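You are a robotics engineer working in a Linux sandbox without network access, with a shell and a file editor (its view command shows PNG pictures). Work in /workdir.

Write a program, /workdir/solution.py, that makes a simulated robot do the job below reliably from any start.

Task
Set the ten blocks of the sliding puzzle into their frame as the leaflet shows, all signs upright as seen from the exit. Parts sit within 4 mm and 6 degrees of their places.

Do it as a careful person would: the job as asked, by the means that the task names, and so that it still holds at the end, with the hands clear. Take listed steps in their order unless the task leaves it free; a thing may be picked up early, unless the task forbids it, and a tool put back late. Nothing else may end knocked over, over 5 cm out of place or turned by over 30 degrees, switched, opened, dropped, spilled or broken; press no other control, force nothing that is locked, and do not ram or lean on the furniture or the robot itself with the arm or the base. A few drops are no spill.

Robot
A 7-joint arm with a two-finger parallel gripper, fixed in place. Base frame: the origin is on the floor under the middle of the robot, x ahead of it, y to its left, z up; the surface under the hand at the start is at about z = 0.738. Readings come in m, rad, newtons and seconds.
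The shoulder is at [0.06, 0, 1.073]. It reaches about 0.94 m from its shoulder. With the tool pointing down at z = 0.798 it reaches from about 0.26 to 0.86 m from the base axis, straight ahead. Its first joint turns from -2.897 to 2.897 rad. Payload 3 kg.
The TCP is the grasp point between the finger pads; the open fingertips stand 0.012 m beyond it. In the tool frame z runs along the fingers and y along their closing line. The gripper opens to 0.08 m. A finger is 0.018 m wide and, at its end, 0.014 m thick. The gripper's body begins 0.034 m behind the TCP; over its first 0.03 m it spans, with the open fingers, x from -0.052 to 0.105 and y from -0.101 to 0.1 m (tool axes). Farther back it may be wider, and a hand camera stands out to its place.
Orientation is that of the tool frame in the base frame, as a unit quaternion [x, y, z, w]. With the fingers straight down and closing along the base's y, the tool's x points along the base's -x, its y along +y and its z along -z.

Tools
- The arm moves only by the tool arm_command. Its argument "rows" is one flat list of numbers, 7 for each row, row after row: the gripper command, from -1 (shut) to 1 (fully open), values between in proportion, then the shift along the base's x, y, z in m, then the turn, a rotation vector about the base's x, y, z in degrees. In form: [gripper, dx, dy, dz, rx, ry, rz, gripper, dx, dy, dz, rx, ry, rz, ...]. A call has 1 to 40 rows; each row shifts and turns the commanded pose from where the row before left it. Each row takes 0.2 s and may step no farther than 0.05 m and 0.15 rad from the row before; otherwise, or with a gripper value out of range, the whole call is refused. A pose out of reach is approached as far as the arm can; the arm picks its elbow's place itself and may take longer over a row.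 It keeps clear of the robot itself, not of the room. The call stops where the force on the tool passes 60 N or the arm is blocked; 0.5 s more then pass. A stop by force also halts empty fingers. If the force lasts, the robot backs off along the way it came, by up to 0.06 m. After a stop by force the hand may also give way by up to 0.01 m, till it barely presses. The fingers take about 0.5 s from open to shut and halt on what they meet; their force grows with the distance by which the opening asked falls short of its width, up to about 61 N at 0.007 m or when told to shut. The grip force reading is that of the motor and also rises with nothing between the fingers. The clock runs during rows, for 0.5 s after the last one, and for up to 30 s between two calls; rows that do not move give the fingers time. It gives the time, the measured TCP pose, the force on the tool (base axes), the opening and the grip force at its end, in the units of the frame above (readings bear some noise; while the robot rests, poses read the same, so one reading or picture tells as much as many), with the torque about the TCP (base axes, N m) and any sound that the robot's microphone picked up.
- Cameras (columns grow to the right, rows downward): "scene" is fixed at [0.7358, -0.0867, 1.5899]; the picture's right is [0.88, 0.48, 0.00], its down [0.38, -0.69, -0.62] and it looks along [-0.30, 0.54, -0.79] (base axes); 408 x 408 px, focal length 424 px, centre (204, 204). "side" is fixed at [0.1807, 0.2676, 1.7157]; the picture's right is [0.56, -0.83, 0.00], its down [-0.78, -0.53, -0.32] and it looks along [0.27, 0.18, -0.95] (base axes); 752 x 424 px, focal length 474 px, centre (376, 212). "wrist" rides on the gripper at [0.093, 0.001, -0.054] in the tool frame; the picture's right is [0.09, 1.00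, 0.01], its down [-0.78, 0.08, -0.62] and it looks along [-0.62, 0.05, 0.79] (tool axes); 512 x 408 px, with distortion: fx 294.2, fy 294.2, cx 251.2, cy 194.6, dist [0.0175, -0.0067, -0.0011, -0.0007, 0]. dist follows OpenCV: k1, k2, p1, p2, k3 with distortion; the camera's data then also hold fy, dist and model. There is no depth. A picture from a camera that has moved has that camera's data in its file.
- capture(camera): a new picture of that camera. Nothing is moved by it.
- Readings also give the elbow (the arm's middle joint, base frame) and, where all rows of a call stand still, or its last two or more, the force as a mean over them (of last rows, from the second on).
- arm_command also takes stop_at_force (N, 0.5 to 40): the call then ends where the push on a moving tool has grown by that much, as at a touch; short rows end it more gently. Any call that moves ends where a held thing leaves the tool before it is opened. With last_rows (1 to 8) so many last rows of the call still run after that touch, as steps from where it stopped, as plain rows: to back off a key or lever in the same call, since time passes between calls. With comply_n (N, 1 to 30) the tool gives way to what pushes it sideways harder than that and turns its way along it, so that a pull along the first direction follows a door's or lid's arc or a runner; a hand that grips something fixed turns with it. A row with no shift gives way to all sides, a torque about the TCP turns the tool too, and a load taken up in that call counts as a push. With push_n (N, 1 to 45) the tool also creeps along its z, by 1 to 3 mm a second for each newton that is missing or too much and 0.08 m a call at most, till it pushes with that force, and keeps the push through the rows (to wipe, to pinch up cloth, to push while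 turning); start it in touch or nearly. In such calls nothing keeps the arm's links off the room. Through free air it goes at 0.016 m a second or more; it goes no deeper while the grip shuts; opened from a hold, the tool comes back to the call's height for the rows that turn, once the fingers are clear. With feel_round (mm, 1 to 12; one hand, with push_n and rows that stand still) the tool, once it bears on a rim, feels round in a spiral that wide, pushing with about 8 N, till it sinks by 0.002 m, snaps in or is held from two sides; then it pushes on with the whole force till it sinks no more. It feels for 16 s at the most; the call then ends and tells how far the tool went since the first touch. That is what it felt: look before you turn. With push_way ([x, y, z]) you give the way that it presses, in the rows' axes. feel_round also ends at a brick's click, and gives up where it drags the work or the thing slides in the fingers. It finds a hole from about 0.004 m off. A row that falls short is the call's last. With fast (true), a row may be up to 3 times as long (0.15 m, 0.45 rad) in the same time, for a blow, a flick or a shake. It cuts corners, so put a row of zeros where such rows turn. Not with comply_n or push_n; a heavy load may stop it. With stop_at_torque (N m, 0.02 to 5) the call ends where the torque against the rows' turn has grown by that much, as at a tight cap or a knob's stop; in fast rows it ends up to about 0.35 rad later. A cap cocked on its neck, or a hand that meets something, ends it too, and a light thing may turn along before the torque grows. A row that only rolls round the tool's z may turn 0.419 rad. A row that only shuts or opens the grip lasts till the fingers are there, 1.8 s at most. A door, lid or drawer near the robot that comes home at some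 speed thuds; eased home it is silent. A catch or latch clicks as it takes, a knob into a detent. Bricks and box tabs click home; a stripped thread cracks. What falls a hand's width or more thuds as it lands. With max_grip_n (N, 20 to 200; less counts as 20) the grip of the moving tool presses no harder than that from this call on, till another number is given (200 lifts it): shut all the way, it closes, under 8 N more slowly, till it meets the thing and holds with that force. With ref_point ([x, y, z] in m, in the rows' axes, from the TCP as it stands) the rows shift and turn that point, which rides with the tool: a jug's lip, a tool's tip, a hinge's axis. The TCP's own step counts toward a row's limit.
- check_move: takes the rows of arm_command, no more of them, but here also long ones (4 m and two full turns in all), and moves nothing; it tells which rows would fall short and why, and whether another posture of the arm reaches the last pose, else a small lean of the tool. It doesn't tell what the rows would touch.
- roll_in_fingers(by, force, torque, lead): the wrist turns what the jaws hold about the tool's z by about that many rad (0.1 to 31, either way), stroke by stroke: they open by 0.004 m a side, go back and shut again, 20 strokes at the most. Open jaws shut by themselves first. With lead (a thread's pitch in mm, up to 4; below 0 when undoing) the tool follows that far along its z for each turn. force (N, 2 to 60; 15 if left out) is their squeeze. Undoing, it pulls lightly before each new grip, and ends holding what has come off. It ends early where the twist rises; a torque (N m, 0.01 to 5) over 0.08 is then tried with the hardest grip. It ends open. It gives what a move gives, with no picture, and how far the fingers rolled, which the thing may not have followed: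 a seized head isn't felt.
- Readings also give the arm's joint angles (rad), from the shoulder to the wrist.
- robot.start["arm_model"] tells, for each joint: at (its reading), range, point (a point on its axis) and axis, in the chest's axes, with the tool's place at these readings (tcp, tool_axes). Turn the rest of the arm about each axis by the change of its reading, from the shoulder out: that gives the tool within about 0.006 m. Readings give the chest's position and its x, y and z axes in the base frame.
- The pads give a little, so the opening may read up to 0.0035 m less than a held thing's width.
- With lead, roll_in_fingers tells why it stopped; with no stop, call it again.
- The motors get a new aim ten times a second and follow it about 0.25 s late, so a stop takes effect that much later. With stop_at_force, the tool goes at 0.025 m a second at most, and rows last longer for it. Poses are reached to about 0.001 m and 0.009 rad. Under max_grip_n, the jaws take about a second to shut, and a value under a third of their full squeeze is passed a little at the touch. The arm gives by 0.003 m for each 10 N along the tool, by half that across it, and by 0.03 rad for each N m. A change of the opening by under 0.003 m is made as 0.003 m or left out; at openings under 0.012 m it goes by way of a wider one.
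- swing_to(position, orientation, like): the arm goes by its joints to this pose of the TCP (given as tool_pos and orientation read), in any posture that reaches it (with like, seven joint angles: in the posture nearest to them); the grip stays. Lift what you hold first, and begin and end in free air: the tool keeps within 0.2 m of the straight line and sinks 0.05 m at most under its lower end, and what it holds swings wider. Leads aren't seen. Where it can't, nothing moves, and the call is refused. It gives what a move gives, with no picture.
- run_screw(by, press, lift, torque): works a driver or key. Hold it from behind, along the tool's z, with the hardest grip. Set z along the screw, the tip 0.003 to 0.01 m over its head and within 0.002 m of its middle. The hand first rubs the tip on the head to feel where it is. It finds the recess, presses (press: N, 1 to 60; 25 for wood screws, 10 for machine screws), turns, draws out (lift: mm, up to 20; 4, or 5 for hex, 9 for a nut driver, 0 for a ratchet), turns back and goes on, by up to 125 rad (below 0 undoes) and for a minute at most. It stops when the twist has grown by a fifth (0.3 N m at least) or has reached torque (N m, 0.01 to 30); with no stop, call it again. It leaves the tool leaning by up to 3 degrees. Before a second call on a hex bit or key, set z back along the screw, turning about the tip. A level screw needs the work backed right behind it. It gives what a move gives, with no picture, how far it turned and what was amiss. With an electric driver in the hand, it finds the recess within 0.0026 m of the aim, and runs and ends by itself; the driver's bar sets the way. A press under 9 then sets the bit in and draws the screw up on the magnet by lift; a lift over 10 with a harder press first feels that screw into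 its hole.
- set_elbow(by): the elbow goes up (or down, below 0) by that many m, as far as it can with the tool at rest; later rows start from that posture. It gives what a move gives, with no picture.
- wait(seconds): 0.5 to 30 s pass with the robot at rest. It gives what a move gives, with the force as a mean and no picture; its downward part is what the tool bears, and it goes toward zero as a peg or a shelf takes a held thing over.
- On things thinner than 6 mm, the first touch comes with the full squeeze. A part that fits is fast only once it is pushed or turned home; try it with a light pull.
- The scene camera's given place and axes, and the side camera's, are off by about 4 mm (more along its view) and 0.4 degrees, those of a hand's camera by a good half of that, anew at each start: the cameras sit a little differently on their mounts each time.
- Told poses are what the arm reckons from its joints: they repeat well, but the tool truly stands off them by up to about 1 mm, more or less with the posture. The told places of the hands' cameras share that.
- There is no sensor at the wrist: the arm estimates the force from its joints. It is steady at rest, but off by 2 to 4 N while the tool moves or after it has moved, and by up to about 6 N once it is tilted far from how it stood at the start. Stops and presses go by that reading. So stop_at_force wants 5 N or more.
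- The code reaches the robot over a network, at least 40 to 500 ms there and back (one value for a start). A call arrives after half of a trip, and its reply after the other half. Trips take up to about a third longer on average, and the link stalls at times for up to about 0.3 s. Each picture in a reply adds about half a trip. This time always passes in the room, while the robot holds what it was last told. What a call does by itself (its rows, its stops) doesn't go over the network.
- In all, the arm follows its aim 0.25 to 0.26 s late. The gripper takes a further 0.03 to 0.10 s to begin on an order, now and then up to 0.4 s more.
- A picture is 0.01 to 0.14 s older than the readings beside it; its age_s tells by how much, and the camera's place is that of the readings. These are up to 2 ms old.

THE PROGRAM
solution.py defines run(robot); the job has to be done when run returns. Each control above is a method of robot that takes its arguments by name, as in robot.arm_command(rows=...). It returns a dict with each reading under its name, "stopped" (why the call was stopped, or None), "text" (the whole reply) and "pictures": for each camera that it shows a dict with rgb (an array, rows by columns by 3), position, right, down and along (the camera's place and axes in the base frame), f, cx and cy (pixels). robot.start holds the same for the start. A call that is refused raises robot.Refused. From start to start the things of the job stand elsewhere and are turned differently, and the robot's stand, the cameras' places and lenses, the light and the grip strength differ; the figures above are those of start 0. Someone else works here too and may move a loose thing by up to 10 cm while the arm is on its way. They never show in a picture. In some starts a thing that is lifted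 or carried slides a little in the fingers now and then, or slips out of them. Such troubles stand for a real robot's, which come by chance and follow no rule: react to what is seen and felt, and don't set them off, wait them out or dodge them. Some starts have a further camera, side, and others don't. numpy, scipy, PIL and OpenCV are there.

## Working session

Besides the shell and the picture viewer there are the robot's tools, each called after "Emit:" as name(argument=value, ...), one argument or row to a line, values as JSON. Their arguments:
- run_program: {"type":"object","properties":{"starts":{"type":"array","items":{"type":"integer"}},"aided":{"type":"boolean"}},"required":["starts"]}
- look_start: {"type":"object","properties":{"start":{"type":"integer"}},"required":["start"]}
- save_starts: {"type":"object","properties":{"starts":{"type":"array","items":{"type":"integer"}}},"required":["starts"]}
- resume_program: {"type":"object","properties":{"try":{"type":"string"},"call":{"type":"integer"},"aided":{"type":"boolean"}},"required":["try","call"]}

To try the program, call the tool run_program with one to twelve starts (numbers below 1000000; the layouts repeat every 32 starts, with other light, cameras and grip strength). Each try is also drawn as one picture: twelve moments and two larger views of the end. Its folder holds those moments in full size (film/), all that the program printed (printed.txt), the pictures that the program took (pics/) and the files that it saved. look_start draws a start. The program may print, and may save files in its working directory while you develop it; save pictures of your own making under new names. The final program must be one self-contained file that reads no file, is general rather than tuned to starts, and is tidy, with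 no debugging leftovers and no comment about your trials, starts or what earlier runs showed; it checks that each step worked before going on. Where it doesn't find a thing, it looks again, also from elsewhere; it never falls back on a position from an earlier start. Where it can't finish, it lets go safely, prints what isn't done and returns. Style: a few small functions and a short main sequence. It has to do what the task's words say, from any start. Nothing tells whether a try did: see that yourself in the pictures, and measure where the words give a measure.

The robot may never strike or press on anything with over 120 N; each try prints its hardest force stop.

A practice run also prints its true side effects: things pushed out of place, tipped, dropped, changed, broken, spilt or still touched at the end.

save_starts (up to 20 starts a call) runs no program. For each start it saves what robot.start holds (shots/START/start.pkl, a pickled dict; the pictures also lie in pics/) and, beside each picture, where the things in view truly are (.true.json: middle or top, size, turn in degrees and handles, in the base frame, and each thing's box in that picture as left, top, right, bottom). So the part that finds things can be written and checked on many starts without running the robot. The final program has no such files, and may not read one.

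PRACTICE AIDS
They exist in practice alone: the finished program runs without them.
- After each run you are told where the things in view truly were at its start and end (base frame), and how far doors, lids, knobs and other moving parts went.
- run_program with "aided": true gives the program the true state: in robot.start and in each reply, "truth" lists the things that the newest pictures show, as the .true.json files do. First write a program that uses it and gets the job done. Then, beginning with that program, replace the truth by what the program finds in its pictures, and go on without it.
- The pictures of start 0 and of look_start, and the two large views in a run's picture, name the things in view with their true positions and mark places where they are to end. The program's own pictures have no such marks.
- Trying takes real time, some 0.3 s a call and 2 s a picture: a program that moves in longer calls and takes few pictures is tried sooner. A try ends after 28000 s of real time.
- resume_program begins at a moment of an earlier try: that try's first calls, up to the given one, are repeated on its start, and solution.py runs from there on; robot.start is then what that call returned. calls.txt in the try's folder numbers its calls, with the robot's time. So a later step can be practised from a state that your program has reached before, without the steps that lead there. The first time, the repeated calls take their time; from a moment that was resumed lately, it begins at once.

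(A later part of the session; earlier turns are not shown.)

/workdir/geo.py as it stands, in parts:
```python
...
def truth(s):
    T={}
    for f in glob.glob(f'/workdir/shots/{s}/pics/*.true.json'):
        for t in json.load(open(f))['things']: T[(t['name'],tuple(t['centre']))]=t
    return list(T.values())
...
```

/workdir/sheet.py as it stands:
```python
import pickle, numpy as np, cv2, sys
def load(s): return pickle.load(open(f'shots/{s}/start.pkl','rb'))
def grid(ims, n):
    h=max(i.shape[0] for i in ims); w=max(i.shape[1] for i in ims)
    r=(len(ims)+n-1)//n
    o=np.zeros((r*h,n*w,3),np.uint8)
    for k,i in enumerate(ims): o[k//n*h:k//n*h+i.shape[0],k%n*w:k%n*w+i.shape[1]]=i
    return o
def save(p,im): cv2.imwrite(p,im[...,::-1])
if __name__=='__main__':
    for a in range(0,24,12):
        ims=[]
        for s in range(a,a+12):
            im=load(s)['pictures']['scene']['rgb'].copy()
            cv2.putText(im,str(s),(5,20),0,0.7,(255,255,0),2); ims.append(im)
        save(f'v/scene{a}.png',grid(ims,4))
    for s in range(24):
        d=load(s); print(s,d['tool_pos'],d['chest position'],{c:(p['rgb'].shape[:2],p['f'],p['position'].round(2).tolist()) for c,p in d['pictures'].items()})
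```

```bash
cd /workdir && python3 - <<'EOF'
from sheet import *; from geo import *
import os
S=sorted([int(s) for s in os.listdir('shots')],key=lambda s:(s%32,s))
for s in S:
    T=truth(s); fr=[t for t in T if 'frame' in t['name']][0]; b=[t for t in T if 'block' in t['name']]
    r=sorted(round(np.hypot(t['centre'][0]-.06,t['centre'][1]),3) for t in b)
    red=[t for t in b if 'red' in t['name']]
    print(s,fr['centre'],fr['size'][:2],fr['yaw'],'rf %.3f'%np.hypot(fr['centre'][0]-.06,fr['centre'][1]),len(b),max(t['tilt'] for t in b),*r[:1],*r[-3:],len(load(s)['pictures']))
EOF
```

```text
0 [0.53, 0.399, 0.747] [0.141, 0.17] -27.0 rf 0.617 10 0 0.375 0.755 0.775 0.775 3
32 [0.53, 0.399, 0.747] [0.141, 0.17] -27.0 rf 0.617 10 0 0.375 0.755 0.775 0.775 3
3200 [0.53, 0.399, 0.747] [0.141, 0.17] -27.0 rf 0.617 10 0 0.375 0.755 0.775 0.775 3
1 [0.504, 0.15, 0.758] [0.135, 0.163] -91.0 rf 0.469 10 0 0.617 0.793 0.857 0.881 3
33 [0.504, 0.15, 0.758] [0.135, 0.163] -91.0 rf 0.469 10 0 0.617 0.793 0.857 0.881 3
3201 [0.504, 0.15, 0.758] [0.135, 0.163] -91.0 rf 0.469 10 0 0.617 0.793 0.857 0.881 3
2 [0.676, -0.174, 0.741] [0.15, 0.181] -108.0 rf 0.640 10 0 0.449 0.76 0.798 0.803 3
34 [0.676, -0.174, 0.741] [0.15, 0.181] -108.0 rf 0.640 10 0 0.449 0.76 0.798 0.803 3
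3202 [0.676, -0.174, 0.741] [0.15, 0.181] -108.0 rf 0.640 10 0 0.449 0.76 0.798 0.803 3
3 [0.521, 0.539, 0.748] [0.152, 0.183] -54.0 rf 0.709 10 0 0.443 0.736 0.785 0.829 3
35 [0.521, 0.539, 0.748] [0.152, 0.183] -54.0 rf 0.709 10 0 0.443 0.736 0.785 0.829 3
3203 [0.521, 0.539, 0.748] [0.152, 0.183] -54.0 rf 0.709 10 0 0.443 0.736 0.785 0.829 3
4 [0.15, 0.649, 0.751] [0.136, 0.165] -96.0 rf 0.655 10 0 0.349 0.75 0.796 0.813 3
36 [0.15, 0.649, 0.751] [0.136, 0.165] -96.0 rf 0.655 10 0 0.349 0.75 0.796 0.813 3
3204 [0.15, 0.649, 0.751] [0.136, 0.165] -96.0 rf 0.655 10 0 0.349 0.75 0.796 0.813 3
5 [0.45, 0.543, 0.744] [0.137, 0.166] -45.0 rf 0.669 10 0 0.433 0.801 0.807 0.832 3
37 [0.45, 0.543, 0.744] [0.137, 0.166] -45.0 rf 0.669 10 0 0.433 0.801 0.806 0.832 3
3205 [0.45, 0.543, 0.744] [0.137, 0.166] -45.0 rf 0.669 10 0 0.433 0.801 0.806 0.832 3
6 [0.666, 0.068, 0.752] [0.13, 0.157] 83.0 rf 0.610 10 0 0.428 0.743 0.748 0.765 3
38 [0.666, 0.068, 0.752] [0.13, 0.157] 83.0 rf 0.610 10 0 0.428 0.743 0.748 0.765 3
3206 [0.666, 0.069, 0.752] [0.13, 0.157] 83.0 rf 0.610 10 0 0.428 0.743 0.748 0.765 3
7 [0.634, 0.089, 0.741] [0.146, 0.176] -40.0 rf 0.581 10 0 0.375 0.781 0.796 0.842 3
39 [0.634, 0.089, 0.741] [0.146, 0.176] -40.0 rf 0.581 10 0 0.375 0.781 0.796 0.842 3
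3207 [0.634, 0.089, 0.741] [0.146, 0.176] -40.0 rf 0.581 10 0 0.375 0.781 0.796 0.842 3
8 [0.42, 0.556, 0.743] [0.151, 0.182] -38.0 rf 0.662 10 0 0.486 0.778 0.808 0.855 3
40 [0.42, 0.556, 0.743] [0.151, 0.182] -38.0 rf 0.662 10 0 0.486 0.778 0.808 0.855 3
3208 [0.42, 0.556, 0.743] [0.151, 0.182] -38.0 rf 0.662 10 0 0.486 0.778 0.808 0.855 3
9 [0.449, 0.496, 0.747] [0.139, 0.168] -33.0 rf 0.630 10 0 0.373 0.761 0.782 0.802 3
41 [0.449, 0.496, 0.747] [0.139, 0.168] -33.0 rf 0.630 10 0 0.373 0.761 0.783 0.803 3
3209 [0.449, 0.496, 0.747] [0.139, 0.168] -33.0 rf 0.630 10 0 0.373 0.761 0.782 0.802 3
10 [0.482, 0.507, 0.759] [0.15, 0.181] -48.0 rf 0.660 10 0 0.401 0.754 0.777 0.795 3
42 [0.482, 0.507, 0.759] [0.15, 0.181] -48.0 rf 0.660 10 0 0.401 0.754 0.777 0.795 3
3210 [0.481, 0.507, 0.759] [0.15, 0.181] -48.0 rf 0.659 10 0 0.401 0.754 0.777 0.795 3
11 [0.493, 0.483, 0.741] [0.131, 0.158] -29.0 rf 0.649 10 0 0.432 0.782 0.792 0.8 3
43 [0.493, 0.483, 0.741] [0.131, 0.158] -29.0 rf 0.649 10 0 0.432 0.782 0.792 0.8 3
3211 [0.493, 0.483, 0.741] [0.131, 0.158] -29.0 rf 0.649 10 0 0.432 0.782 0.792 0.8 3
12 [0.487, 0.39, 0.739] [0.134, 0.162] 134.0 rf 0.578 10 0 0.506 0.742 0.758 0.81 3
44 [0.487, 0.39, 0.739] [0.134, 0.162] 134.0 rf 0.578 10 0 0.506 0.742 0.759 0.81 3
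3212 [0.487, 0.39, 0.739] [0.134, 0.162] 134.0 rf 0.578 10 0 0.506 0.742 0.759 0.81 3
13 [0.498, 0.454, 0.74] [0.14, 0.169] -51.0 rf 0.631 10 0 0.487 0.801 0.802 0.811 3
45 [0.498, 0.454, 0.74] [0.14, 0.169] -51.0 rf 0.631 10 0 0.487 0.801 0.802 0.811 3
3213 [0.498, 0.454, 0.74] [0.14, 0.169] -51.0 rf 0.631 10 0 0.487 0.801 0.802 0.811 3
14 [0.552, 0.544, 0.753] [0.13, 0.157] -126.0 rf 0.733 10 0 0.538 0.73 0.765 0.838 3
46 [0.552, 0.544, 0.753] [0.13, 0.157] -126.0 rf 0.733 10 0 0.538 0.73 0.765 0.838 3
3214 [0.552, 0.544, 0.753] [0.13, 0.157] -126.0 rf 0.733 10 0 0.538 0.73 0.765 0.838 3
15 [0.455, 0.496, 0.754] [0.136, 0.164] -38.0 rf 0.634 10 0 0.37 0.69 0.726 0.764 3
47 [0.455, 0.496, 0.754] [0.136, 0.164] -38.0 rf 0.634 10 0 0.37 0.69 0.726 0.764 3
16 [0.693, 0.498, 0.753] [0.14, 0.168] -42.0 rf 0.805 10 0 0.527 0.749 0.805 0.85 3
48 [0.693, 0.498, 0.753] [0.14, 0.168] -42.0 rf 0.805 10 0 0.527 0.749 0.805 0.851 3
3216 [0.693, 0.498, 0.753] [0.14, 0.168] -42.0 rf 0.805 10 0 0.527 0.749 0.805 0.851 3
17 [0.475, 0.5, 0.757] [0.137, 0.165] 56.0 rf 0.650 10 0 0.391 0.741 0.777 0.82 3
49 [0.475, 0.5, 0.757] [0.137, 0.165] 56.0 rf 0.650 10 0 0.391 0.741 0.777 0.82 3
18 [0.481, 0.514, 0.753] [0.131, 0.158] -43.0 rf 0.664 10 0 0.438 0.784 0.801 0.823 3
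50 [0.481, 0.514, 0.753] [0.131, 0.158] -43.0 rf 0.664 10 0 0.438 0.784 0.801 0.823 3
19 [0.108, 0.669, 0.757] [0.151, 0.183] -74.0 rf 0.671 10 0 0.439 0.683 0.798 0.804 3
51 [0.108, 0.669, 0.757] [0.151, 0.183] -74.0 rf 0.671 10 0 0.439 0.683 0.798 0.804 3
20 [0.338, 0.279, 0.751] [0.15, 0.18] -40.0 rf 0.394 10 0 0.47 0.734 0.784 0.788 3
52 [0.338, 0.279, 0.751] [0.15, 0.18] -40.0 rf 0.394 10 0 0.47 0.734 0.784 0.788 3
21 [0.507, -0.005, 0.745] [0.151, 0.182] 84.0 rf 0.447 10 0 0.373 0.756 0.764 0.766 3
53 [0.507, -0.005, 0.745] [0.151, 0.182] 84.0 rf 0.447 10 0 0.373 0.756 0.764 0.766 3
22 [0.65, -0.008, 0.741] [0.134, 0.162] -83.0 rf 0.590 10 0 0.452 0.729 0.754 0.778 3
54 [0.65, -0.008, 0.741] [0.134, 0.162] -83.0 rf 0.590 10 0 0.452 0.729 0.754 0.778 3
23 [0.527, 0.435, 0.752] [0.13, 0.157] -21.0 rf 0.638 10 0 0.445 0.761 0.772 0.777 3
55 [0.527, 0.435, 0.752] [0.13, 0.157] -21.0 rf 0.638 10 0 0.445 0.761 0.772 0.777 3
```

```bash
cd /workdir && cat > solution.py <<'EOF'
import numpy as np, pickle
from scipy.spatial.transform import Rotation as Rot
def run(robot):
    S={'o':robot.start,'g':1.0}; T=robot.start['truth']; log=[]
    def ori(yaw,tilt=0): return Rot.from_euler('z',yaw,degrees=True)*Rot.from_euler('y',180-tilt,degrees=True)
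    def show(tag,o): print(tag,o['time_s'],o['tool_pos'],o['orientation'],o['force'],o['gripper_width'],o['gripper_force'],o['joint angles'],o['stopped'])
    def go(p,R,g=None,step=0.04,tag='',**k):
        if g is not None: S['g']=g
        o=S['o']; d=np.array(p)-o['tool_pos']; r=(R*Rot.from_quat(o['orientation']).inv()).as_rotvec()
        n=int(max(np.linalg.norm(d)/step,np.linalg.norm(r)/0.14))+1
        S['o']=robot.arm_command(rows=[S['g'],*(d/n),*np.degrees(r/n)]*n,**k)
        e=np.degrees((R*Rot.from_quat(S['o']['orientation']).inv()).as_rotvec())
        show(f'{tag} err {np.round((S["o"]["tool_pos"]-np.array(p))*1000,1)} {e.round(2)}',S['o'])
    def grip(w,**k):
        S['g']=w/0.04-1; S['o']=robot.arm_command(rows=[S['g'],0,0,0,0,0,0],**k); show('grip',S['o'])
    def cap(tag):
        o=robot.capture(camera='wrist'); log.append((tag,o['pictures']['wrist'],o['truth'],{k:v for k,v in S['o'].items() if k!='pictures'}))
    get=lambda n:[t for t in T if n in t['name']]
    F=get('frame')[0]; z=F['foot_top_z'][0]; fy=F['yaw']; RF=Rot.from_euler('z',fy,degrees=True)
    fp=lambda x,y,h: np.array([*F['centre'][:2],z])+RF.apply([x,y,h])
    R=ori(fy+90)
    go(fp(0,0,0.12),R); cap('frame')
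    go(fp(0,0.03,0.05),R); cap('frame')
    grip(0)
    for nm,x,y,h in [('floor',0,0,0.03),('wall',0,-0.079,0.04),('table',0,-0.12,0.025)]:
        go(fp(x,y,0.05),R); go(fp(x,y,h),R); go(fp(x,y,h-0.02),R,step=0.0006,stop_at_force=6,tag=nm); S['o']=robot.wait(seconds=0.5); show('w',S['o']); go(fp(x,y,0.05),R)
    for nm,(x,y),dy in [('red',(0,0.0435),90),('green',(0,0),90),('blue',(-0.0440,0.0435),90),('yellow',(-0.0145,-0.029),90)]:
        B=get(nm)[0]; c=np.array(B['centre']); az=np.degrees(np.arctan2(c[1],c[0]-0.06))
        yw=az+(B['yaw']+dy-az+90)%180-90; Rb=ori(yw)
        go([*c[:2],z+0.09],Rb,g=1); cap(nm)
        go([*c[:2],z+0.045],Rb); cap(nm)
        go([*c[:2],z+0.026],Rb); cap(nm)
        grip(0,max_grip_n=30); cap(nm+'held')
        go([*c[:2],z+0.06],Rb); go(fp(x,y,0.06),R); cap(nm+'hover')
        go(fp(x,y,0.06),R)
        go(fp(x,y,0.039),R,step=0.003,stop_at_force=8,tag='down'); cap(nm+'down')
        grip(S['o']['gripper_width']+0.008); cap(nm+'open')
        go(fp(x,y,0.07),R); cap(nm+'up')
        print([t for t in log[-1][2] if nm in t['name']])
    pickle.dump(log,open('log.pkl','wb'))
    go([0.5,0.3,0.95],ori(34)); 
    o=S['o']; u=np.array([np.cos(np.radians(34)),np.sin(np.radians(34)),0])
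    for tilt in (0,10,20,30,40,50):
        d=np.array([0.06,0,0.765])+u*0.92-o['tool_pos']; r=(ori(34,tilt)*Rot.from_quat(o['orientation']).inv()).as_rotvec()
        print(tilt,robot.check_move(rows=[1,*d,*np.degrees(r)])['text'])
EOF
```

```text
(no output)
```

Emit:
run_program(
  starts=[0],
  aided=true,
)

```text
start 0: the program ran to its end; ended at 106 s after 99 calls; force stops 0; side effects: none; picture: runs/007_start0/film.png
truly, at the start (base frame, m): puzzle frame middle [0.53, 0.399, 0.747], turned -27.0 degrees; big red block middle [0.407, 0.285, 0.748], turned -139.0 degrees; wide green block middle [0.373, 0.687, 0.748], turned 43.0 degrees; long blue block middle [0.443, 0.579, 0.748], turned -130.0 degrees; long blue block middle [0.538, 0.543, 0.748], turned -29.0 degrees; long blue block middle [0.304, 0.285, 0.748], turned -143.0 degrees; long blue block middle [0.329, 0.474, 0.748], turned -162.0 degrees; small yellow block middle [0.543, 0.226, 0.748], turned -45.0 degrees; small yellow block middle [0.707, 0.426, 0.748], turned -98.0 degrees; small yellow block middle [0.611, 0.187, 0.748], turned 27.0 degrees; small yellow block middle [0.674, 0.473, 0.748], turned 42.0 degrees; drip dish middle [0.742, 0.16, 0.748], turned -78.0 degrees; stand foot middle [0.877, -0.097, 0.767], turned -14.0 degrees
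truly, at the end (base frame, m): puzzle frame middle [0.53, 0.399, 0.747], turned -27.0 degrees; big red block middle [0.408, 0.285, 0.748], turned -138.0 degrees; wide green block middle [0.532, 0.402, 0.758], turned -25.0 degrees; long blue block middle [0.512, 0.459, 0.758], turned 153.0 degrees; long blue block middle [0.538, 0.543, 0.748], turned -29.0 degrees; long blue block middle [0.304, 0.285, 0.748], turned -143.0 degrees; long blue block middle [0.329, 0.474, 0.748], turned -162.0 degrees; small yellow block middle [0.504, 0.378, 0.758], turned -27.0 degrees; small yellow block middle [0.707, 0.426, 0.748], turned -98.0 degrees; small yellow block middle [0.611, 0.187, 0.748], turned 27.0 degrees; small yellow block middle [0.674, 0.473, 0.748], turned 42.0 degrees; drip dish middle [0.742, 0.16, 0.748], turned -78.0 degrees; small tea glass middle [0.867, 0.316, 0.768], turned 0.0 degrees; leaflet middle [0.772, 0.594, 0.871], turned -51.0 degrees; small tea glass middle [0.884, 0.224, 0.768], turned -51.0 degrees
1. ] [-0.08 -0.32 -0.09] 97.4 [0.5045, 0.3795, 0.799] [-0.523, 0.852, 0.002, -0.002] [-0.1, -0.1, -0.1] 0.0273 29.5 [0.365, 0.583, 0.328, 2.063, -0.339, 0.55, -0.168] None
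 err [-0.1  0.4 -0.5] [0.08 0.32 0.07] 98.6 [0.5038, 0.3801, 0.7975] [-0.522, 0.853, -0.002, 0.002] [0.5, -0.6, -0.2] 0.0273 28.7 [0.377, 0.583, 0.318, 2.068, -0.351, 0.538, -0.15] None
down err [ 0.2 -0.8  0.1] [-0.04 -0.16  0.07] 100.6 [0.5041, 0.3789, 0.7771] [-0.522, 0.853, 0.001, -0.001] [-0.2, -0.9, 0.9] 0.0273 29.1 [0.384, 0.63, 0.302, 2.053, -0.363, 0.51, -0.147] None
grip 101.9 [0.504, 0.379, 0.7773] [-0.522, 0.853, 0.001, -0.001] [-0.1, -1.0, 1.0] 0.0351 0.0 [0.384, 0.63, 0.302, 2.053, -0.363, 0.511, -0.147] None
 err [-0.2  0.3  0.2] [-0.04 -0.16  0.07] 103.0 [0.5037, 0.38, 0.8082] [-0.522, 0.853, 0.001, -0.001] [-0.9, -1.0, 0.7] 0.0351 0.0 [0.361, 0.56, 0.335, 2.072, -0.332, 0.56, -0.168] None
[{'name': 'small yellow block', 'centre': [0.504, 0.378, 0.758], 'size': [0.028, 0.028, 0.02], 'yaw': -27.0, 'tilt': 0, 'foot_top_z': [0.748, 0.768]}, {'name': 'small yellow block', 'centre': [0.707, 0.426, 0.748], 'size': [0.028, 0.028, 0.02], 'yaw': -98.0, 'tilt': 0, 'foot_top_z': [0.738, 0.758]}, {'name': 'small yellow block', 'centre': [0.611, 0.187, 0.748], 'size': [0.028, 0.028, 0.02], 'yaw': 27.0, 'tilt': 0, 'foot_top_z': [0.738, 0.758]}, {'name': 'small yellow block', 'centre': [0.674, 0.473, 0.748], 'size': [0.028, 0.028, 0.02], 'yaw': 42.0, 'tilt': 0, 'foot_top_z': [0.738, 0.758]}]
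 err [-0.1 -0.4  0.4] [-0.07  0.22  0.03] 105.0 [0.4999, 0.2996, 0.9504] [-0.292, 0.956, 0.0, 0.002] [0.5, 0.3, -0.7] 0.0351 0.1 [0.253, 0.122, 0.347, 2.262, -0.065, 0.761, 0.051] None
0 would fall short: row 1 (row 1: the arm is stretched; short by 0.128 m and 0.0 rad; no clear posture reaches the last pose from here)
10 would fall short: row 1 (row 1: the arm is stretched; short by 0.1 m and 0.035 rad; no clear posture reaches the last pose from here)
20 would fall short: row 1 (row 1: the arm is stretched; short by 0.073 m and 0.052 rad; no clear posture reaches the last pose from here)
30 would fall short: row 1 (row 1: the arm is stretched; short by 0.049 m and 0.052 rad; no clear posture reaches the last pose from here)
40 would fall short: row 1 (row 1: the arm is stretched; short by 0.033 m and 0.052 rad; no clear posture reaches the last pose from here)
50 would fall short: row 1 (row 1: the arm is stretched; short by 0.027 m and 0.052 rad; no clear posture reaches the last pose from here)
```

```bash
cd /workdir; cut -c1-215 runs/007_start0/printed.txt | head -46; ls runs/007_start0; python3 - <<'EOF'
from sheet import *
L=pickle.load(open('runs/007_start0/log.pkl','rb'))
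print([(i,l[0]) for i,l in enumerate(L)])
save('v/a.png',grid([L[i][1]['rgb'] for i in (0,1,2,5,7,10,13,14,22,27,30,32)],3))
EOF
```

```text
 err [0.2 0.6 0.2] [ 0.14  0.22 -0.09] 2.8 [0.5302, 0.3996, 0.8582] [-0.523, 0.852, -0.002, 0.001] [-0.1, 0.5, -0.3] 0.0799 0.0 [0.414, 0.518, 0.302, 1.96, -0.241, 0.695, -0.237] None
 err [ 0.1 -0.8  0.5] [-0.33 -0.34  0.07] 4.1 [0.5437, 0.4249, 0.7885] [-0.522, 0.853, 0.004, -0.001] [0.1, 0.0, 1.0] 0.0799 0.1 [0.466, 0.724, 0.264, 1.817, -0.283, 0.639, -0.204] None
grip 5.6 [0.5437, 0.4247, 0.7882] [-0.522, 0.853, 0.004, 0.0] [0.1, 0.0, 0.8] 0.0 41.4 [0.466, 0.724, 0.264, 1.819, -0.283, 0.635, -0.204] None
 err [-0.7 -0.2 -0.5] [0.1  0.06 0.07] 6.5 [0.5293, 0.3988, 0.7875] [-0.522, 0.853, -0.001, 0.0] [0.2, 0.7, -0.1] 0.0 40.9 [0.445, 0.663, 0.257, 1.937, -0.293, 0.578, -0.202] None
 err [0.8 1.  0.9] [ 0.06 -0.1   0.07] 7.3 [0.5308, 0.4, 0.7689] [-0.522, 0.853, 0.0, -0.001] [-0.4, -0.5, 0.7] 0.0 41.0 [0.456, 0.709, 0.244, 1.915, -0.305, 0.557, -0.195] None
floor err [ 0.8  0.4 11.7] [ 0.06 -0.1   0.07] 11.9 [0.5308, 0.3994, 0.7597] [-0.522, 0.853, 0.0, -0.001] [-4.6, -1.4, 7.4] 0.0 41.6 [0.459, 0.728, 0.237, 1.908, -0.311, 0.543, -0.192] stopped in row 19: the force o
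w 13.1 [0.5308, 0.3994, 0.7597] [-0.522, 0.853, 0.0, -0.001] [-1.6, 1.0, 1.1] 0.0 41.7 [0.461, 0.728, 0.237, 1.908, -0.311, 0.543, -0.192] None
 err [-0.2  0.2 -1. ] [ 0.06 -0.1   0.07] 13.9 [0.5298, 0.3992, 0.787] [-0.522, 0.853, 0.0, -0.001] [-0.1, 1.0, -0.1] 0.0 41.7 [0.445, 0.665, 0.258, 1.934, -0.293, 0.581, -0.202] None
 err [0.1 0.2 0.5] [-0.06  0.1   0.07] 15.0 [0.4942, 0.3288, 0.7885] [-0.522, 0.853, 0.0, 0.001] [0.0, 1.0, 0.7] 0.0 41.4 [0.361, 0.517, 0.258, 2.213, -0.3, 0.442, -0.239] None
 err [0.1 0.7 0.2] [ 0.06 -0.1   0.07] 15.9 [0.4942, 0.3293, 0.7782] [-0.522, 0.853, 0.0, -0.001] [0.3, 0.2, 0.2] 0.0 40.9 [0.372, 0.545, 0.246, 2.203, -0.311, 0.429, -0.232] None
wall err [-0.1  0.1  9.8] [ 0.06 -0.1   0.07] 20.8 [0.494, 0.3287, 0.7678] [-0.522, 0.853, 0.0, -0.001] [-0.5, -0.3, 1.1] 0.0 40.4 [0.38, 0.569, 0.234, 2.196, -0.321, 0.41, -0.223] stopped in row 21: the force on th
w 22.0 [0.4941, 0.3287, 0.7679] [-0.522, 0.853, 0.0, -0.001] [-0.5, -0.4, 1.4] 0.0 41.4 [0.38, 0.569, 0.234, 2.196, -0.321, 0.41, -0.223] None
 err [-0.8 -0.5 -0.2] [-0.06  0.1  -0.34] 22.8 [0.4933, 0.3281, 0.7878] [-0.525, 0.851, 0.0, 0.001] [0.5, 0.2, -0.5] 0.0 41.1 [0.36, 0.517, 0.258, 2.217, -0.304, 0.44, -0.244] None
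 err [0.9 0.7 0.3] [-0.12  0.2  -0.03] 23.9 [0.4764, 0.2928, 0.7883] [-0.523, 0.853, 0.0, 0.002] [0.6, 1.3, 0.6] 0.0 41.2 [0.318, 0.45, 0.255, 2.34, -0.305, 0.375, -0.267] None
 err [-0.4  0.1 -0.1] [ 0.1   0.06 -0.03] 24.8 [0.4751, 0.2922, 0.7629] [-0.523, 0.853, -0.001, 0.0] [-0.9, -0.1, 0.9] 0.0 41.3 [0.347, 0.518, 0.218, 2.32, -0.34, 0.332, -0.241] None
table err [ 0.3 -0.5  6.9] [ 0.16 -0.04  0.07] 30.6 [0.4758, 0.2916, 0.7499] [-0.522, 0.853, -0.001, -0.001] [0.1, -0.7, 1.6] 0.0 41.2 [0.36, 0.553, 0.201, 2.306, -0.353, 0.312, -0.232] stopped in row 26: the force 
w 31.7 [0.476, 0.2917, 0.7499] [-0.522, 0.853, -0.001, -0.001] [0.4, -0.5, 0.9] 0.0 41.1 [0.36, 0.553, 0.201, 2.306, -0.353, 0.312, -0.232] None
 err [-1.1 -0.2 -0.5] [ 0.16 -0.04  0.07] 32.6 [0.4744, 0.2919, 0.7875] [-0.522, 0.853, -0.001, -0.001] [-0.6, 0.3, 0.3] 0.0 40.9 [0.316, 0.45, 0.257, 2.342, -0.305, 0.38, -0.265] None
 err [0.2 0.  1.2] [0.05 0.1  0.13] 36.0 [0.4072, 0.285, 0.8292] [0.416, 0.91, 0.0, 0.001] [-0.9, -1.8, -0.2] 0.0799 0.2 [0.752, 0.209, -0.059, 2.566, 0.03, 0.365, 1.525] None
 err [ 0.9  0.5 -0.5] [ 0.05  0.1  -0.07] 37.3 [0.4079, 0.2855, 0.7825] [0.414, 0.91, 0.0, 0.001] [1.1, 0.5, 2.4] 0.0799 0.1 [0.738, 0.353, -0.04, 2.538, 0.052, 0.25, 1.503] None
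 err [-0.8 -0.2 -0.2] [ 0.05  0.1  -0.07] 38.5 [0.4062, 0.2848, 0.7638] [0.414, 0.91, 0.0, 0.001] [0.7, -0.3, 1.0] 0.0799 0.0 [0.735, 0.41, -0.033, 2.527, 0.059, 0.204, 1.499] None
grip 40.6 [0.4061, 0.2846, 0.7639] [0.414, 0.91, 0.0, 0.001] [0.8, -0.5, 1.0] 0.0564 28.2 [0.735, 0.408, -0.033, 2.529, 0.059, 0.204, 1.499] None
 err [ 0.6 -0.3  0.6] [0.05 0.1  0.03] 41.7 [0.4076, 0.2847, 0.7986] [0.415, 0.91, 0.0, 0.001] [-0.8, 0.5, 0.1] 0.0527 0.1 [0.747, 0.304, -0.051, 2.55, 0.049, 0.288, 1.506] None
 err [-139.8 -149.7   -0.2] [  0.28  -0.46 109.56] 42.5 [0.4099, 0.2881, 0.7978] [0.395, 0.918, 0.0, -0.004] [-1.3, 0.0, 0.1] 0.0319 0.1 [0.728, 0.312, -0.031, 2.534, 0.054, 0.3, 1.459] stopped in row 1: the held th
 err [ 0.2 -0.1 -0.3] [ 0.22 -0.14  0.07] 46.2 [0.5499, 0.4377, 0.7977] [-0.522, 0.853, -0.001, -0.002] [-0.3, -0.4, 0.4] 0.0 0.1 [0.44, 0.745, 0.312, 1.758, -0.335, 0.695, -0.166] None
down err [-0.   0.3 -0.3] [-0.08  0.35 -0.34] 48.2 [0.5497, 0.4381, 0.7767] [-0.525, 0.851, -0.001, 0.003] [-0.1, -0.6, 1.1] 0.0 0.1 [0.454, 0.787, 0.295, 1.751, -0.353, 0.651, -0.155] None
grip 49.5 [0.5497, 0.4381, 0.7769] [-0.525, 0.851, 0.003, 0.003] [0.1, -1.0, 0.2] 0.0081 0.1 [0.445, 0.787, 0.302, 1.752, -0.347, 0.648, -0.162] None
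 err [-0.  -0.8 -1. ] [ 0.22 -0.14  0.33] 50.6 [0.5497, 0.437, 0.807] [-0.52, 0.854, -0.001, -0.002] [0.9, 1.4, 0.1] 0.0081 0.1 [0.436, 0.726, 0.316, 1.766, -0.326, 0.705, -0.164] None
[{'name': 'big red block', 'centre': [0.408, 0.285, 0.748], 'size': [0.057, 0.057, 0.02], 'yaw': -138.0, 'tilt': 0, 'foot_top_z': [0.738, 0.758]}]
 err [-0.1  0.8  0.1] [-0.16  0.2  -0.08] 53.6 [0.3729, 0.6878, 0.8281] [0.917, -0.398, 0.001, -0.002] [0.2, -0.3, -0.1] 0.0799 0.1 [0.791, 1.038, 0.538, 1.213, -0.545, 1.025, -0.935] None
 err [0.8 0.1 1.3] [-0.16  0.2  -0.08] 54.9 [0.3738, 0.6871, 0.7843] [0.917, -0.398, 0.001, -0.002] [1.0, 0.0, 0.9] 0.0799 0.1 [0.81, 1.117, 0.51, 1.18, -0.562, 0.976, -0.934] None
 err [-0.7 -0.7 -0.8] [ 0.01 -0.26 -0.08] 56.0 [0.3723, 0.6863, 0.7632] [0.917, -0.398, -0.002, 0.001] [0.0, -1.2, 1.1] 0.0799 0.0 [0.82, 1.159, 0.501, 1.155, -0.562, 0.963, -0.939] None
grip 58.3 [0.3726, 0.6861, 0.763] [0.917, -0.399, -0.002, 0.001] [-0.1, -1.1, 0.9] 0.0564 28.7 [0.82, 1.157, 0.501, 1.155, -0.562, 0.963, -0.939] None
 err [0.2 0.7 0.6] [ 0.12 -0.3   0.03] 59.6 [0.3732, 0.6877, 0.7986] [0.917, -0.399, -0.002, 0.002] [0.4, -0.1, 1.0] 0.0564 28.3 [0.808, 1.096, 0.518, 1.18, -0.546, 1.004, -0.941] None
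 err [-0.6 -0.6 -1.1] [ 0.47 -0.11 -0.34] 62.0 [0.5294, 0.3984, 0.7969] [-0.525, 0.851, -0.003, -0.003] [-0.8, -0.1, -0.5] 0.0564 28.3 [0.387, 0.653, 0.319, 1.936, -0.346, 0.611, -0.173] None
 err [0.  0.7 0.1] [-0.37  0.17 -0.03] 63.1 [0.53, 0.3997, 0.7981] [-0.523, 0.853, 0.002, 0.003] [-0.3, -0.1, -0.6] 0.0564 28.4 [0.384, 0.651, 0.319, 1.941, -0.342, 0.595, -0.171] None
down err [ 0.1 -0.2  0.7] [0.1  0.06 0.48] 65.4 [0.5301, 0.3988, 0.7777] [-0.519, 0.855, -0.001, 0.0] [-1.2, -1.2, 1.4] 0.0564 28.3 [0.401, 0.695, 0.298, 1.923, -0.358, 0.576, -0.152] None
grip 66.7 [0.5301, 0.3988, 0.7779] [-0.519, 0.855, -0.001, 0.001] [-1.2, -1.1, 1.6] 0.0643 0.0 [0.401, 0.695, 0.298, 1.923, -0.358, 0.576, -0.152] None
 err [ 0.   0.  -0.6] [ 0.16 -0.04 -0.09] 67.8 [0.53, 0.399, 0.8074] [-0.523, 0.852, -0.001, -0.001] [-0.4, -0.6, -0.5] 0.0643 0.1 [0.38, 0.632, 0.326, 1.941, -0.333, 0.623, -0.178] None
[{'name': 'wide green block', 'centre': [0.531, 0.402, 0.758], 'size': [0.057, 0.028, 0.02], 'yaw': -24.0, 'tilt': 0, 'foot_top_z': [0.748, 0.768]}]
 err [ 0.9 -0.4  1. ] [ 0.07 -0.15 -0.38] 70.7 [0.4439, 0.5786, 0.829] [0.941, -0.339, -0.001, 0.001] [-0.1, -1.5, -0.2] 0.0799 0.0 [0.506, 0.862, 0.585, 1.574, -0.569, 0.883, -1.152] None
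 err [-1.   0.2 -0.3] [-0.15 -0.07  0.39] 72.0 [0.442, 0.5792, 0.7827] [0.938, -0.345, -0.001, -0.001] [-0.5, -0.1, 1.2] 0.0799 0.1 [0.539, 0.941, 0.539, 1.555, -0.604, 0.815, -1.119] None
 err [ 0.4 -0.1  0.5] [ 0.23  0.28 -0.12] 73.2 [0.4434, 0.5789, 0.7645] [0.94, -0.341, 0.003, 0.001] [-0.5, -0.4, 1.0] 0.0799 0.0 [0.555, 0.976, 0.52, 1.532, -0.62, 0.803, -1.121] None
grip 76.9 [0.4431, 0.5789, 0.7643] [0.94, -0.341, 0.003, 0.001] [-0.4, -0.5, 0.6] 0.0273 26.5 [0.555, 0.976, 0.52, 1.532, -0.62, 0.803, -1.119] None
 err [0.2 0.3 0.3] [-0.22  0.08 -0.12] 78.1 [0.4432, 0.5793, 0.7983] [0.94, -0.341, 0.0, -0.002] [0.2, -0.1, -0.5] 0.0273 26.7 [0.529, 0.911, 0.552, 1.566, -0.592, 0.833, -1.133] None
 err [-0.9 -0.5 -0.3] [-0.26 -0.02 -0.18] 80.8 [0.5096, 0.4572, 0.7977] [-0.524, 0.852, 0.002, 0.001] [-0.3, 0.4, -0.2] 0.0273 26.3 [0.496, 0.705, 0.311, 1.836, -0.33, 0.648, -0.103] None
calls.txt
film
film.png
log.pkl
pics
printed.txt
solution.py
[(0, 'frame'), (1, 'frame'), (2, 'red'), (3, 'red'), (4, 'red'), (5, 'redheld'), (6, 'redhover'), (7, 'reddown'), (8, 'redopen'), (9, 'redup'), (10, 'green'), (11, 'green'), (12, 'green'), (13, 'greenheld'), (14, 'greenhover'), (15, 'greendown'), (16, 'greenopen'), (17, 'greenup'), (18, 'blue'), (19, 'blue'), (20, 'blue'), (21, 'blueheld'), (22, 'bluehover'), (23, 'bluedown'), (24, 'blueopen'), (25, 'blueup'), (26, 'yellow'), (27, 'yellow'), (28, 'yellow'), (29, 'yellowheld'), (30, 'yellowhover'), (31, 'yellowdown'), (32, 'yellowopen'), (33, 'yellowup')]
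```

View /workdir/v/a.png

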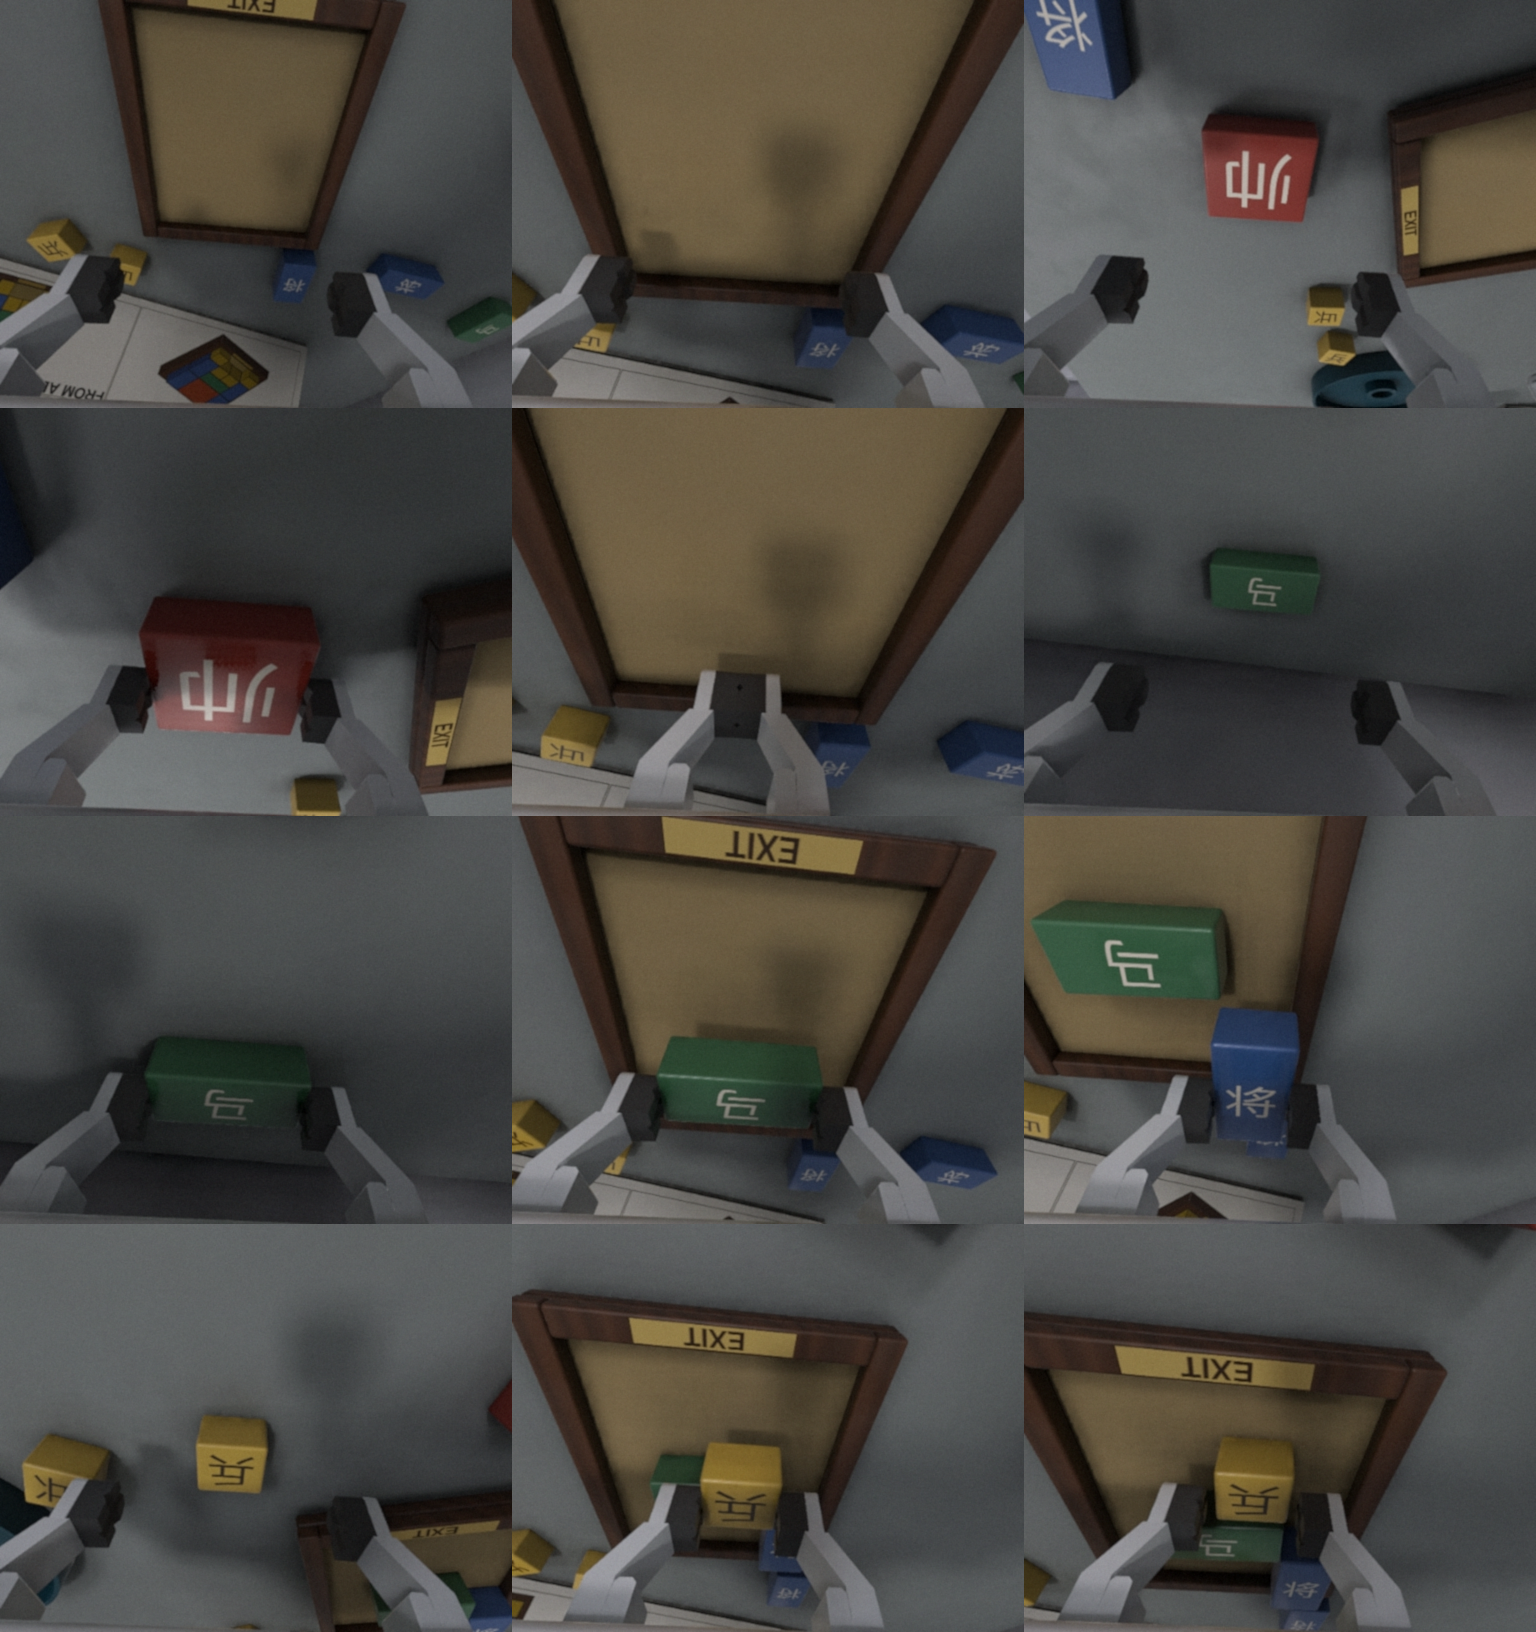

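```bash
cd /workdir && cat > solution.py <<'EOF'
import numpy as np, pickle
from scipy.spatial.transform import Rotation as Rot
def run(robot):
    S={'o':robot.start,'g':1.0,'p':np.array(robot.start['tool_pos']),'R':Rot.from_quat(robot.start['orientation'])}; T=robot.start['truth']; log=[]
    def ori(yaw,tilt=0): return Rot.from_euler('z',yaw,degrees=True)*Rot.from_euler('y',180-tilt,degrees=True)
    def show(tag):
        o=S['o']; e=np.degrees((Rot.from_quat(o['orientation'])*S['R'].inv()).as_rotvec())
        print(tag,o['time_s'],np.round((o['tool_pos']-S['p'])*1000,1),e.round(1),o['force'],o['gripper_width'],o['gripper_force'],o['stopped'])
    def go(p,R=None,g=None,step=0.04,tag=None,hold=0,**k):
        if g is not None: S['g']=g
        R=R or S['R']
        d=np.array(p)-S['p']; r=(R*S['R'].inv()).as_rotvec()
        n=int(max(np.linalg.norm(d)/step,np.linalg.norm(r)/0.14))+1
        S['o']=robot.arm_command(rows=[S['g'],*(d/n),*np.degrees(r/n)]*n+[S['g'],0,0,0,0,0,0]*hold,**k); S['p']=np.array(p);S['R']=R
        if tag: show(tag)
    def grip(w,**k):
        S['g']=w/0.04-1; S['o']=robot.arm_command(rows=[S['g'],0,0,0,0,0,0],**k)
    def cap(tag):
        o=robot.capture(camera='wrist'); log.append((tag,o['pictures']['wrist'],o['truth'],{k:v for k,v in S['o'].items() if k!='pictures'})); return o['truth']
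    get=lambda n,T=T:[t for t in T if n in t['name']]
    F=get('frame')[0]; z=F['foot_top_z'][0]; fy=F['yaw']; RF=Rot.from_euler('z',fy,degrees=True)
    fp=lambda x,y,h: np.array([*F['centre'][:2],z])+RF.apply([x,y,h])
    R=ori(fy+90)
    go(fp(0,0,0.07),R,tag='big')
    for i in range(3): go(S['p'],tag='zero',hold=2)
    S['o']=robot.wait(seconds=3); show('wait')
    for d in [(0.0005,0,0)]*3+[(-0.0005,0,0)]*3+[(0,0.001,0)]*2+[(0,-0.003,0),(0,0,-0.01),(0.003,0,0),(0,0,-0.01),(0,0,0.02)]:
        go(S['p']+d,tag=str(d),step=0.004)
    for d in [(0.05,0,0),(-0.05,0.03,0),(0,-0.03,0),(0,0,-0.02),(0,0,0.02)]:
        go(S['p']+d,tag='hold'+str(d),hold=5)
    for nm,dep,f in [('red',0.006,30),('red',0.006,30),('red',0.006,200),('red',0.010,30),('red',0.010,200),('yellow',0.004,30),('yellow',0.005,200)]:
        go([0.46,0.27,z+0.15],ori(30),g=1); TT=cap('v')
        B=min(get(nm,TT),key=lambda t:np.hypot(*t['centre'][:2])); c=np.array(B['centre']); print(B['centre'],B['yaw']); az=np.degrees(np.arctan2(c[1],c[0]-0.06))
        yw=az+(B['yaw']-az+45)%90-45; Rb=ori(yw)
        go([*c[:2],z+0.05],Rb,g=1); go([*c[:2],z+0.032-dep],Rb); grip(0,max_grip_n=f); show(f'{nm} {dep} {f}'); cap('held')
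        go([*c[:2],z+0.06],tag='up'); go([c[0]+0.04,c[1]-0.04,z+0.06],tag='mv');go([*c[:2],z+0.06],tag='mv'); print([(t['centre'],t['yaw'],t['tilt']) for t in get(nm,cap('held')) if t['centre'][2]>z+0.02])
        go([*c[:2],z+0.033-dep if S['o']['gripper_width']>0.02 and not S['o']['stopped'] else z+0.05]); grip(0.08); go([*c[:2],z+0.06])
    pickle.dump(log,open('log.pkl','wb'))
EOF
```

```text
(no output)
```

Emit:
run_program(
  starts=[0],
  aided=true,
)

```text
start 0: the program ran to its end; ended at 121 s after 114 calls; force stops 1, the hardest at 104 N; side effects: none; picture: runs/008_start0/film.png
truly, at the start (base frame, m): puzzle frame middle [0.53, 0.399, 0.747], turned -27.0 degrees; big red block middle [0.407, 0.285, 0.748], turned -139.0 degrees; wide green block middle [0.373, 0.687, 0.748], turned 43.0 degrees; long blue block middle [0.443, 0.579, 0.748], turned -130.0 degrees; long blue block middle [0.538, 0.543, 0.748], turned -29.0 degrees; long blue block middle [0.304, 0.285, 0.748], turned -143.0 degrees; long blue block middle [0.329, 0.474, 0.748], turned -162.0 degrees; small yellow block middle [0.543, 0.226, 0.748], turned -45.0 degrees; small yellow block middle [0.707, 0.426, 0.748], turned -98.0 degrees; small yellow block middle [0.611, 0.187, 0.748], turned 27.0 degrees; small yellow block middle [0.674, 0.473, 0.748], turned 42.0 degrees; drip dish middle [0.742, 0.16, 0.748], turned -78.0 degrees; stand foot middle [0.877, -0.097, 0.767], turned -14.0 degrees
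truly, at the end (base frame, m): puzzle frame middle [0.53, 0.399, 0.747], turned -27.0 degrees; big red block middle [0.399, 0.288, 0.748], turned -138.0 degrees; wide green block middle [0.373, 0.687, 0.748], turned 43.0 degrees; long blue block middle [0.443, 0.579, 0.748], turned -130.0 degrees; long blue block middle [0.538, 0.543, 0.748], turned -29.0 degrees; long blue block middle [0.304, 0.285, 0.748], turned -143.0 degrees; long blue block middle [0.329, 0.474, 0.748], turned -162.0 degrees; small yellow block middle [0.543, 0.226, 0.748], turned -45.0 degrees; small yellow block middle [0.707, 0.426, 0.748], turned -98.0 degrees; small yellow block middle [0.611, 0.187, 0.748], turned 27.0 degrees; small yellow block middle [0.674, 0.473, 0.748], turned 42.0 degrees; drip dish middle [0.742, 0.16, 0.748], turned -78.0 degrees; small tea glass middle [0.867, 0.316, 0.768], turned 0.0 degrees; small tea glass middle [0.884, 0.224, 0.768], turned -51.0 degrees; small tea glass middle [0.902, 0.142, 0.768], turned -24.0 degrees; leaflet middle [0.772, 0.594, 0.871], turned -51.0 degrees
0.0564 29.4 None
up 40.4 [-0.7  0.3  0.2] [ 0.1 -0.2 -0.1] [-0.2, 0.6, -0.7] 0.0564 29.1 None
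mv 41.4 [-0.6  0.3 -0.2] [ 0.2 -0.2 -0.1] [-0.9, 0.8, 0.4] 0.0564 29.0 None
mv 42.5 [-0.9  1.  -0.5] [ 0.1 -0.2 -0.1] [0.2, 0.1, -0.2] 0.0564 29.8 None
[([0.406, 0.286, 0.782], -139.0, 0)]
[0.406, 0.285, 0.748] -139.0
red 0.006 30 51.0 [-0.6  0.5 -0.4] [ 0.  -0.1 -0.1] [0.7, -0.6, -0.7] 0.0564 27.6 None
up 52.2 [-0.9  0.1 -0.1] [ 0.  -0.1 -0.1] [0.3, -0.5, -1.7] 0.0564 28.1 None
mv 53.2 [ 0.   0.8 -0.2] [ 0.  -0.1 -0.1] [0.5, 0.3, 0.6] 0.0564 27.8 None
mv 54.3 [-0.5 -0.2 -0.5] [ 0.  -0.1 -0.1] [-0.6, 0.7, -0.7] 0.0564 27.5 None
[([0.406, 0.285, 0.782], -139.0, 0)]
[0.405, 0.286, 0.748] -139.0
red 0.006 200 62.5 [-0.6  0.2  0. ] [ 0.2 -0.2 -0.1] [0.4, 0.8, 1.5] 0.0559 60.1 None
up 63.6 [-1.  -0.2  0. ] [ 0.  -0.1 -0.1] [0.5, 0.5, -1.5] 0.0559 61.0 None
mv 64.3 [-35.8  35.2   0.2] [ 0.  -0.1 -0. ] [-0.5, -0.9, -0.1] 0.0 46.5 stopped in row 1: the held thing left the tool; the commanded pose is now the measured one
mv 65.4 [-36.5  35.3  -0.3] [-0.1 -0.1 -0.1] [0.2, -0.3, 0.1] 0.0 47.0 None
[]
[0.403, 0.285, 0.748] -139.0
red 0.01 30 76.4 [-36.2  34.5   9.9] [-0.2 -0.2 -0.4] [-1.3, -0.8, 0.1] 0.0 33.3 None
up 77.5 [-36.   34.8   9.2] [-0.1 -0.3 -0.4] [-1.8, 0.0, -1.0] 0.0 33.0 None
mv 78.6 [-35.5  34.1   9. ] [-0.1 -0.  -0.3] [0.0, 0.6, -0.5] 0.0 33.7 None
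mv 79.8 [-36.1  33.9   9.6] [-0.3 -0.2 -0.4] [0.6, -1.7, 1.3] 0.0 33.0 None
[]
[0.401, 0.285, 0.748] -139.0
red 0.01 200 88.0 [-36.6  34.3   9.9] [-0.2 -0.1 -0.1] [-0.4, -0.8, 1.9] 0.0 43.1 None
up 89.1 [-36.4  34.4   9.3] [-0.2 -0.2 -0.1] [-1.4, 0.1, 0.1] 0.0 43.7 None
mv 90.1 [-36.2  34.5   9.5] [-0.   0.1 -0. ] [0.2, 0.4, 0.8] 0.0 43.6 None
mv 91.2 [-36.4  34.6   9.7] [-0.3 -0.1 -0.1] [0.9, 0.2, -0.3] 0.0 43.7 None
[]
[0.543, 0.226, 0.748] -45.0
yellow 0.004 30 102.1 [-35.5  34.8   9.9] [ 0.  -0.1 -0.3] [-0.6, -0.5, 1.3] 0.0 24.7 None
up 103.3 [-35.7  34.4   9. ] [ 0.  -0.1 -0.3] [-0.5, -0.2, -0.6] 0.0 24.3 None
mv 104.3 [-35.7  35.3   9.3] [ 0.  -0.1 -0.3] [-1.3, 0.7, 0.4] 0.0 24.5 None
mv 105.5 [-36.2  35.    9.5] [-0.1 -0.1 -0.3] [1.7, -0.6, 0.4] 0.0 24.5 None
[]
[0.543, 0.226, 0.748] -45.0
yellow 0.005 200 114.1 [-35.5  34.9   9.7] [-0.2 -0.2 -0.6] [-0.4, 0.6, 1.1] 0.0 36.2 None
up 115.2 [-35.5  34.5  10. ] [-0.2 -0.2 -0.6] [0.2, 0.3, -0.6] 0.0 35.7 None
mv 116.3 [-35.9  35.2   9.7] [-0.   0.1 -0.6] [-1.6, 0.5, 0.0] 0.0 35.4 None
mv 117.3 [-36.1  34.2   9.7] [-0.3 -0.2 -0.6] [0.5, -0.8, 0.5] 0.0 35.3 None
[]
```

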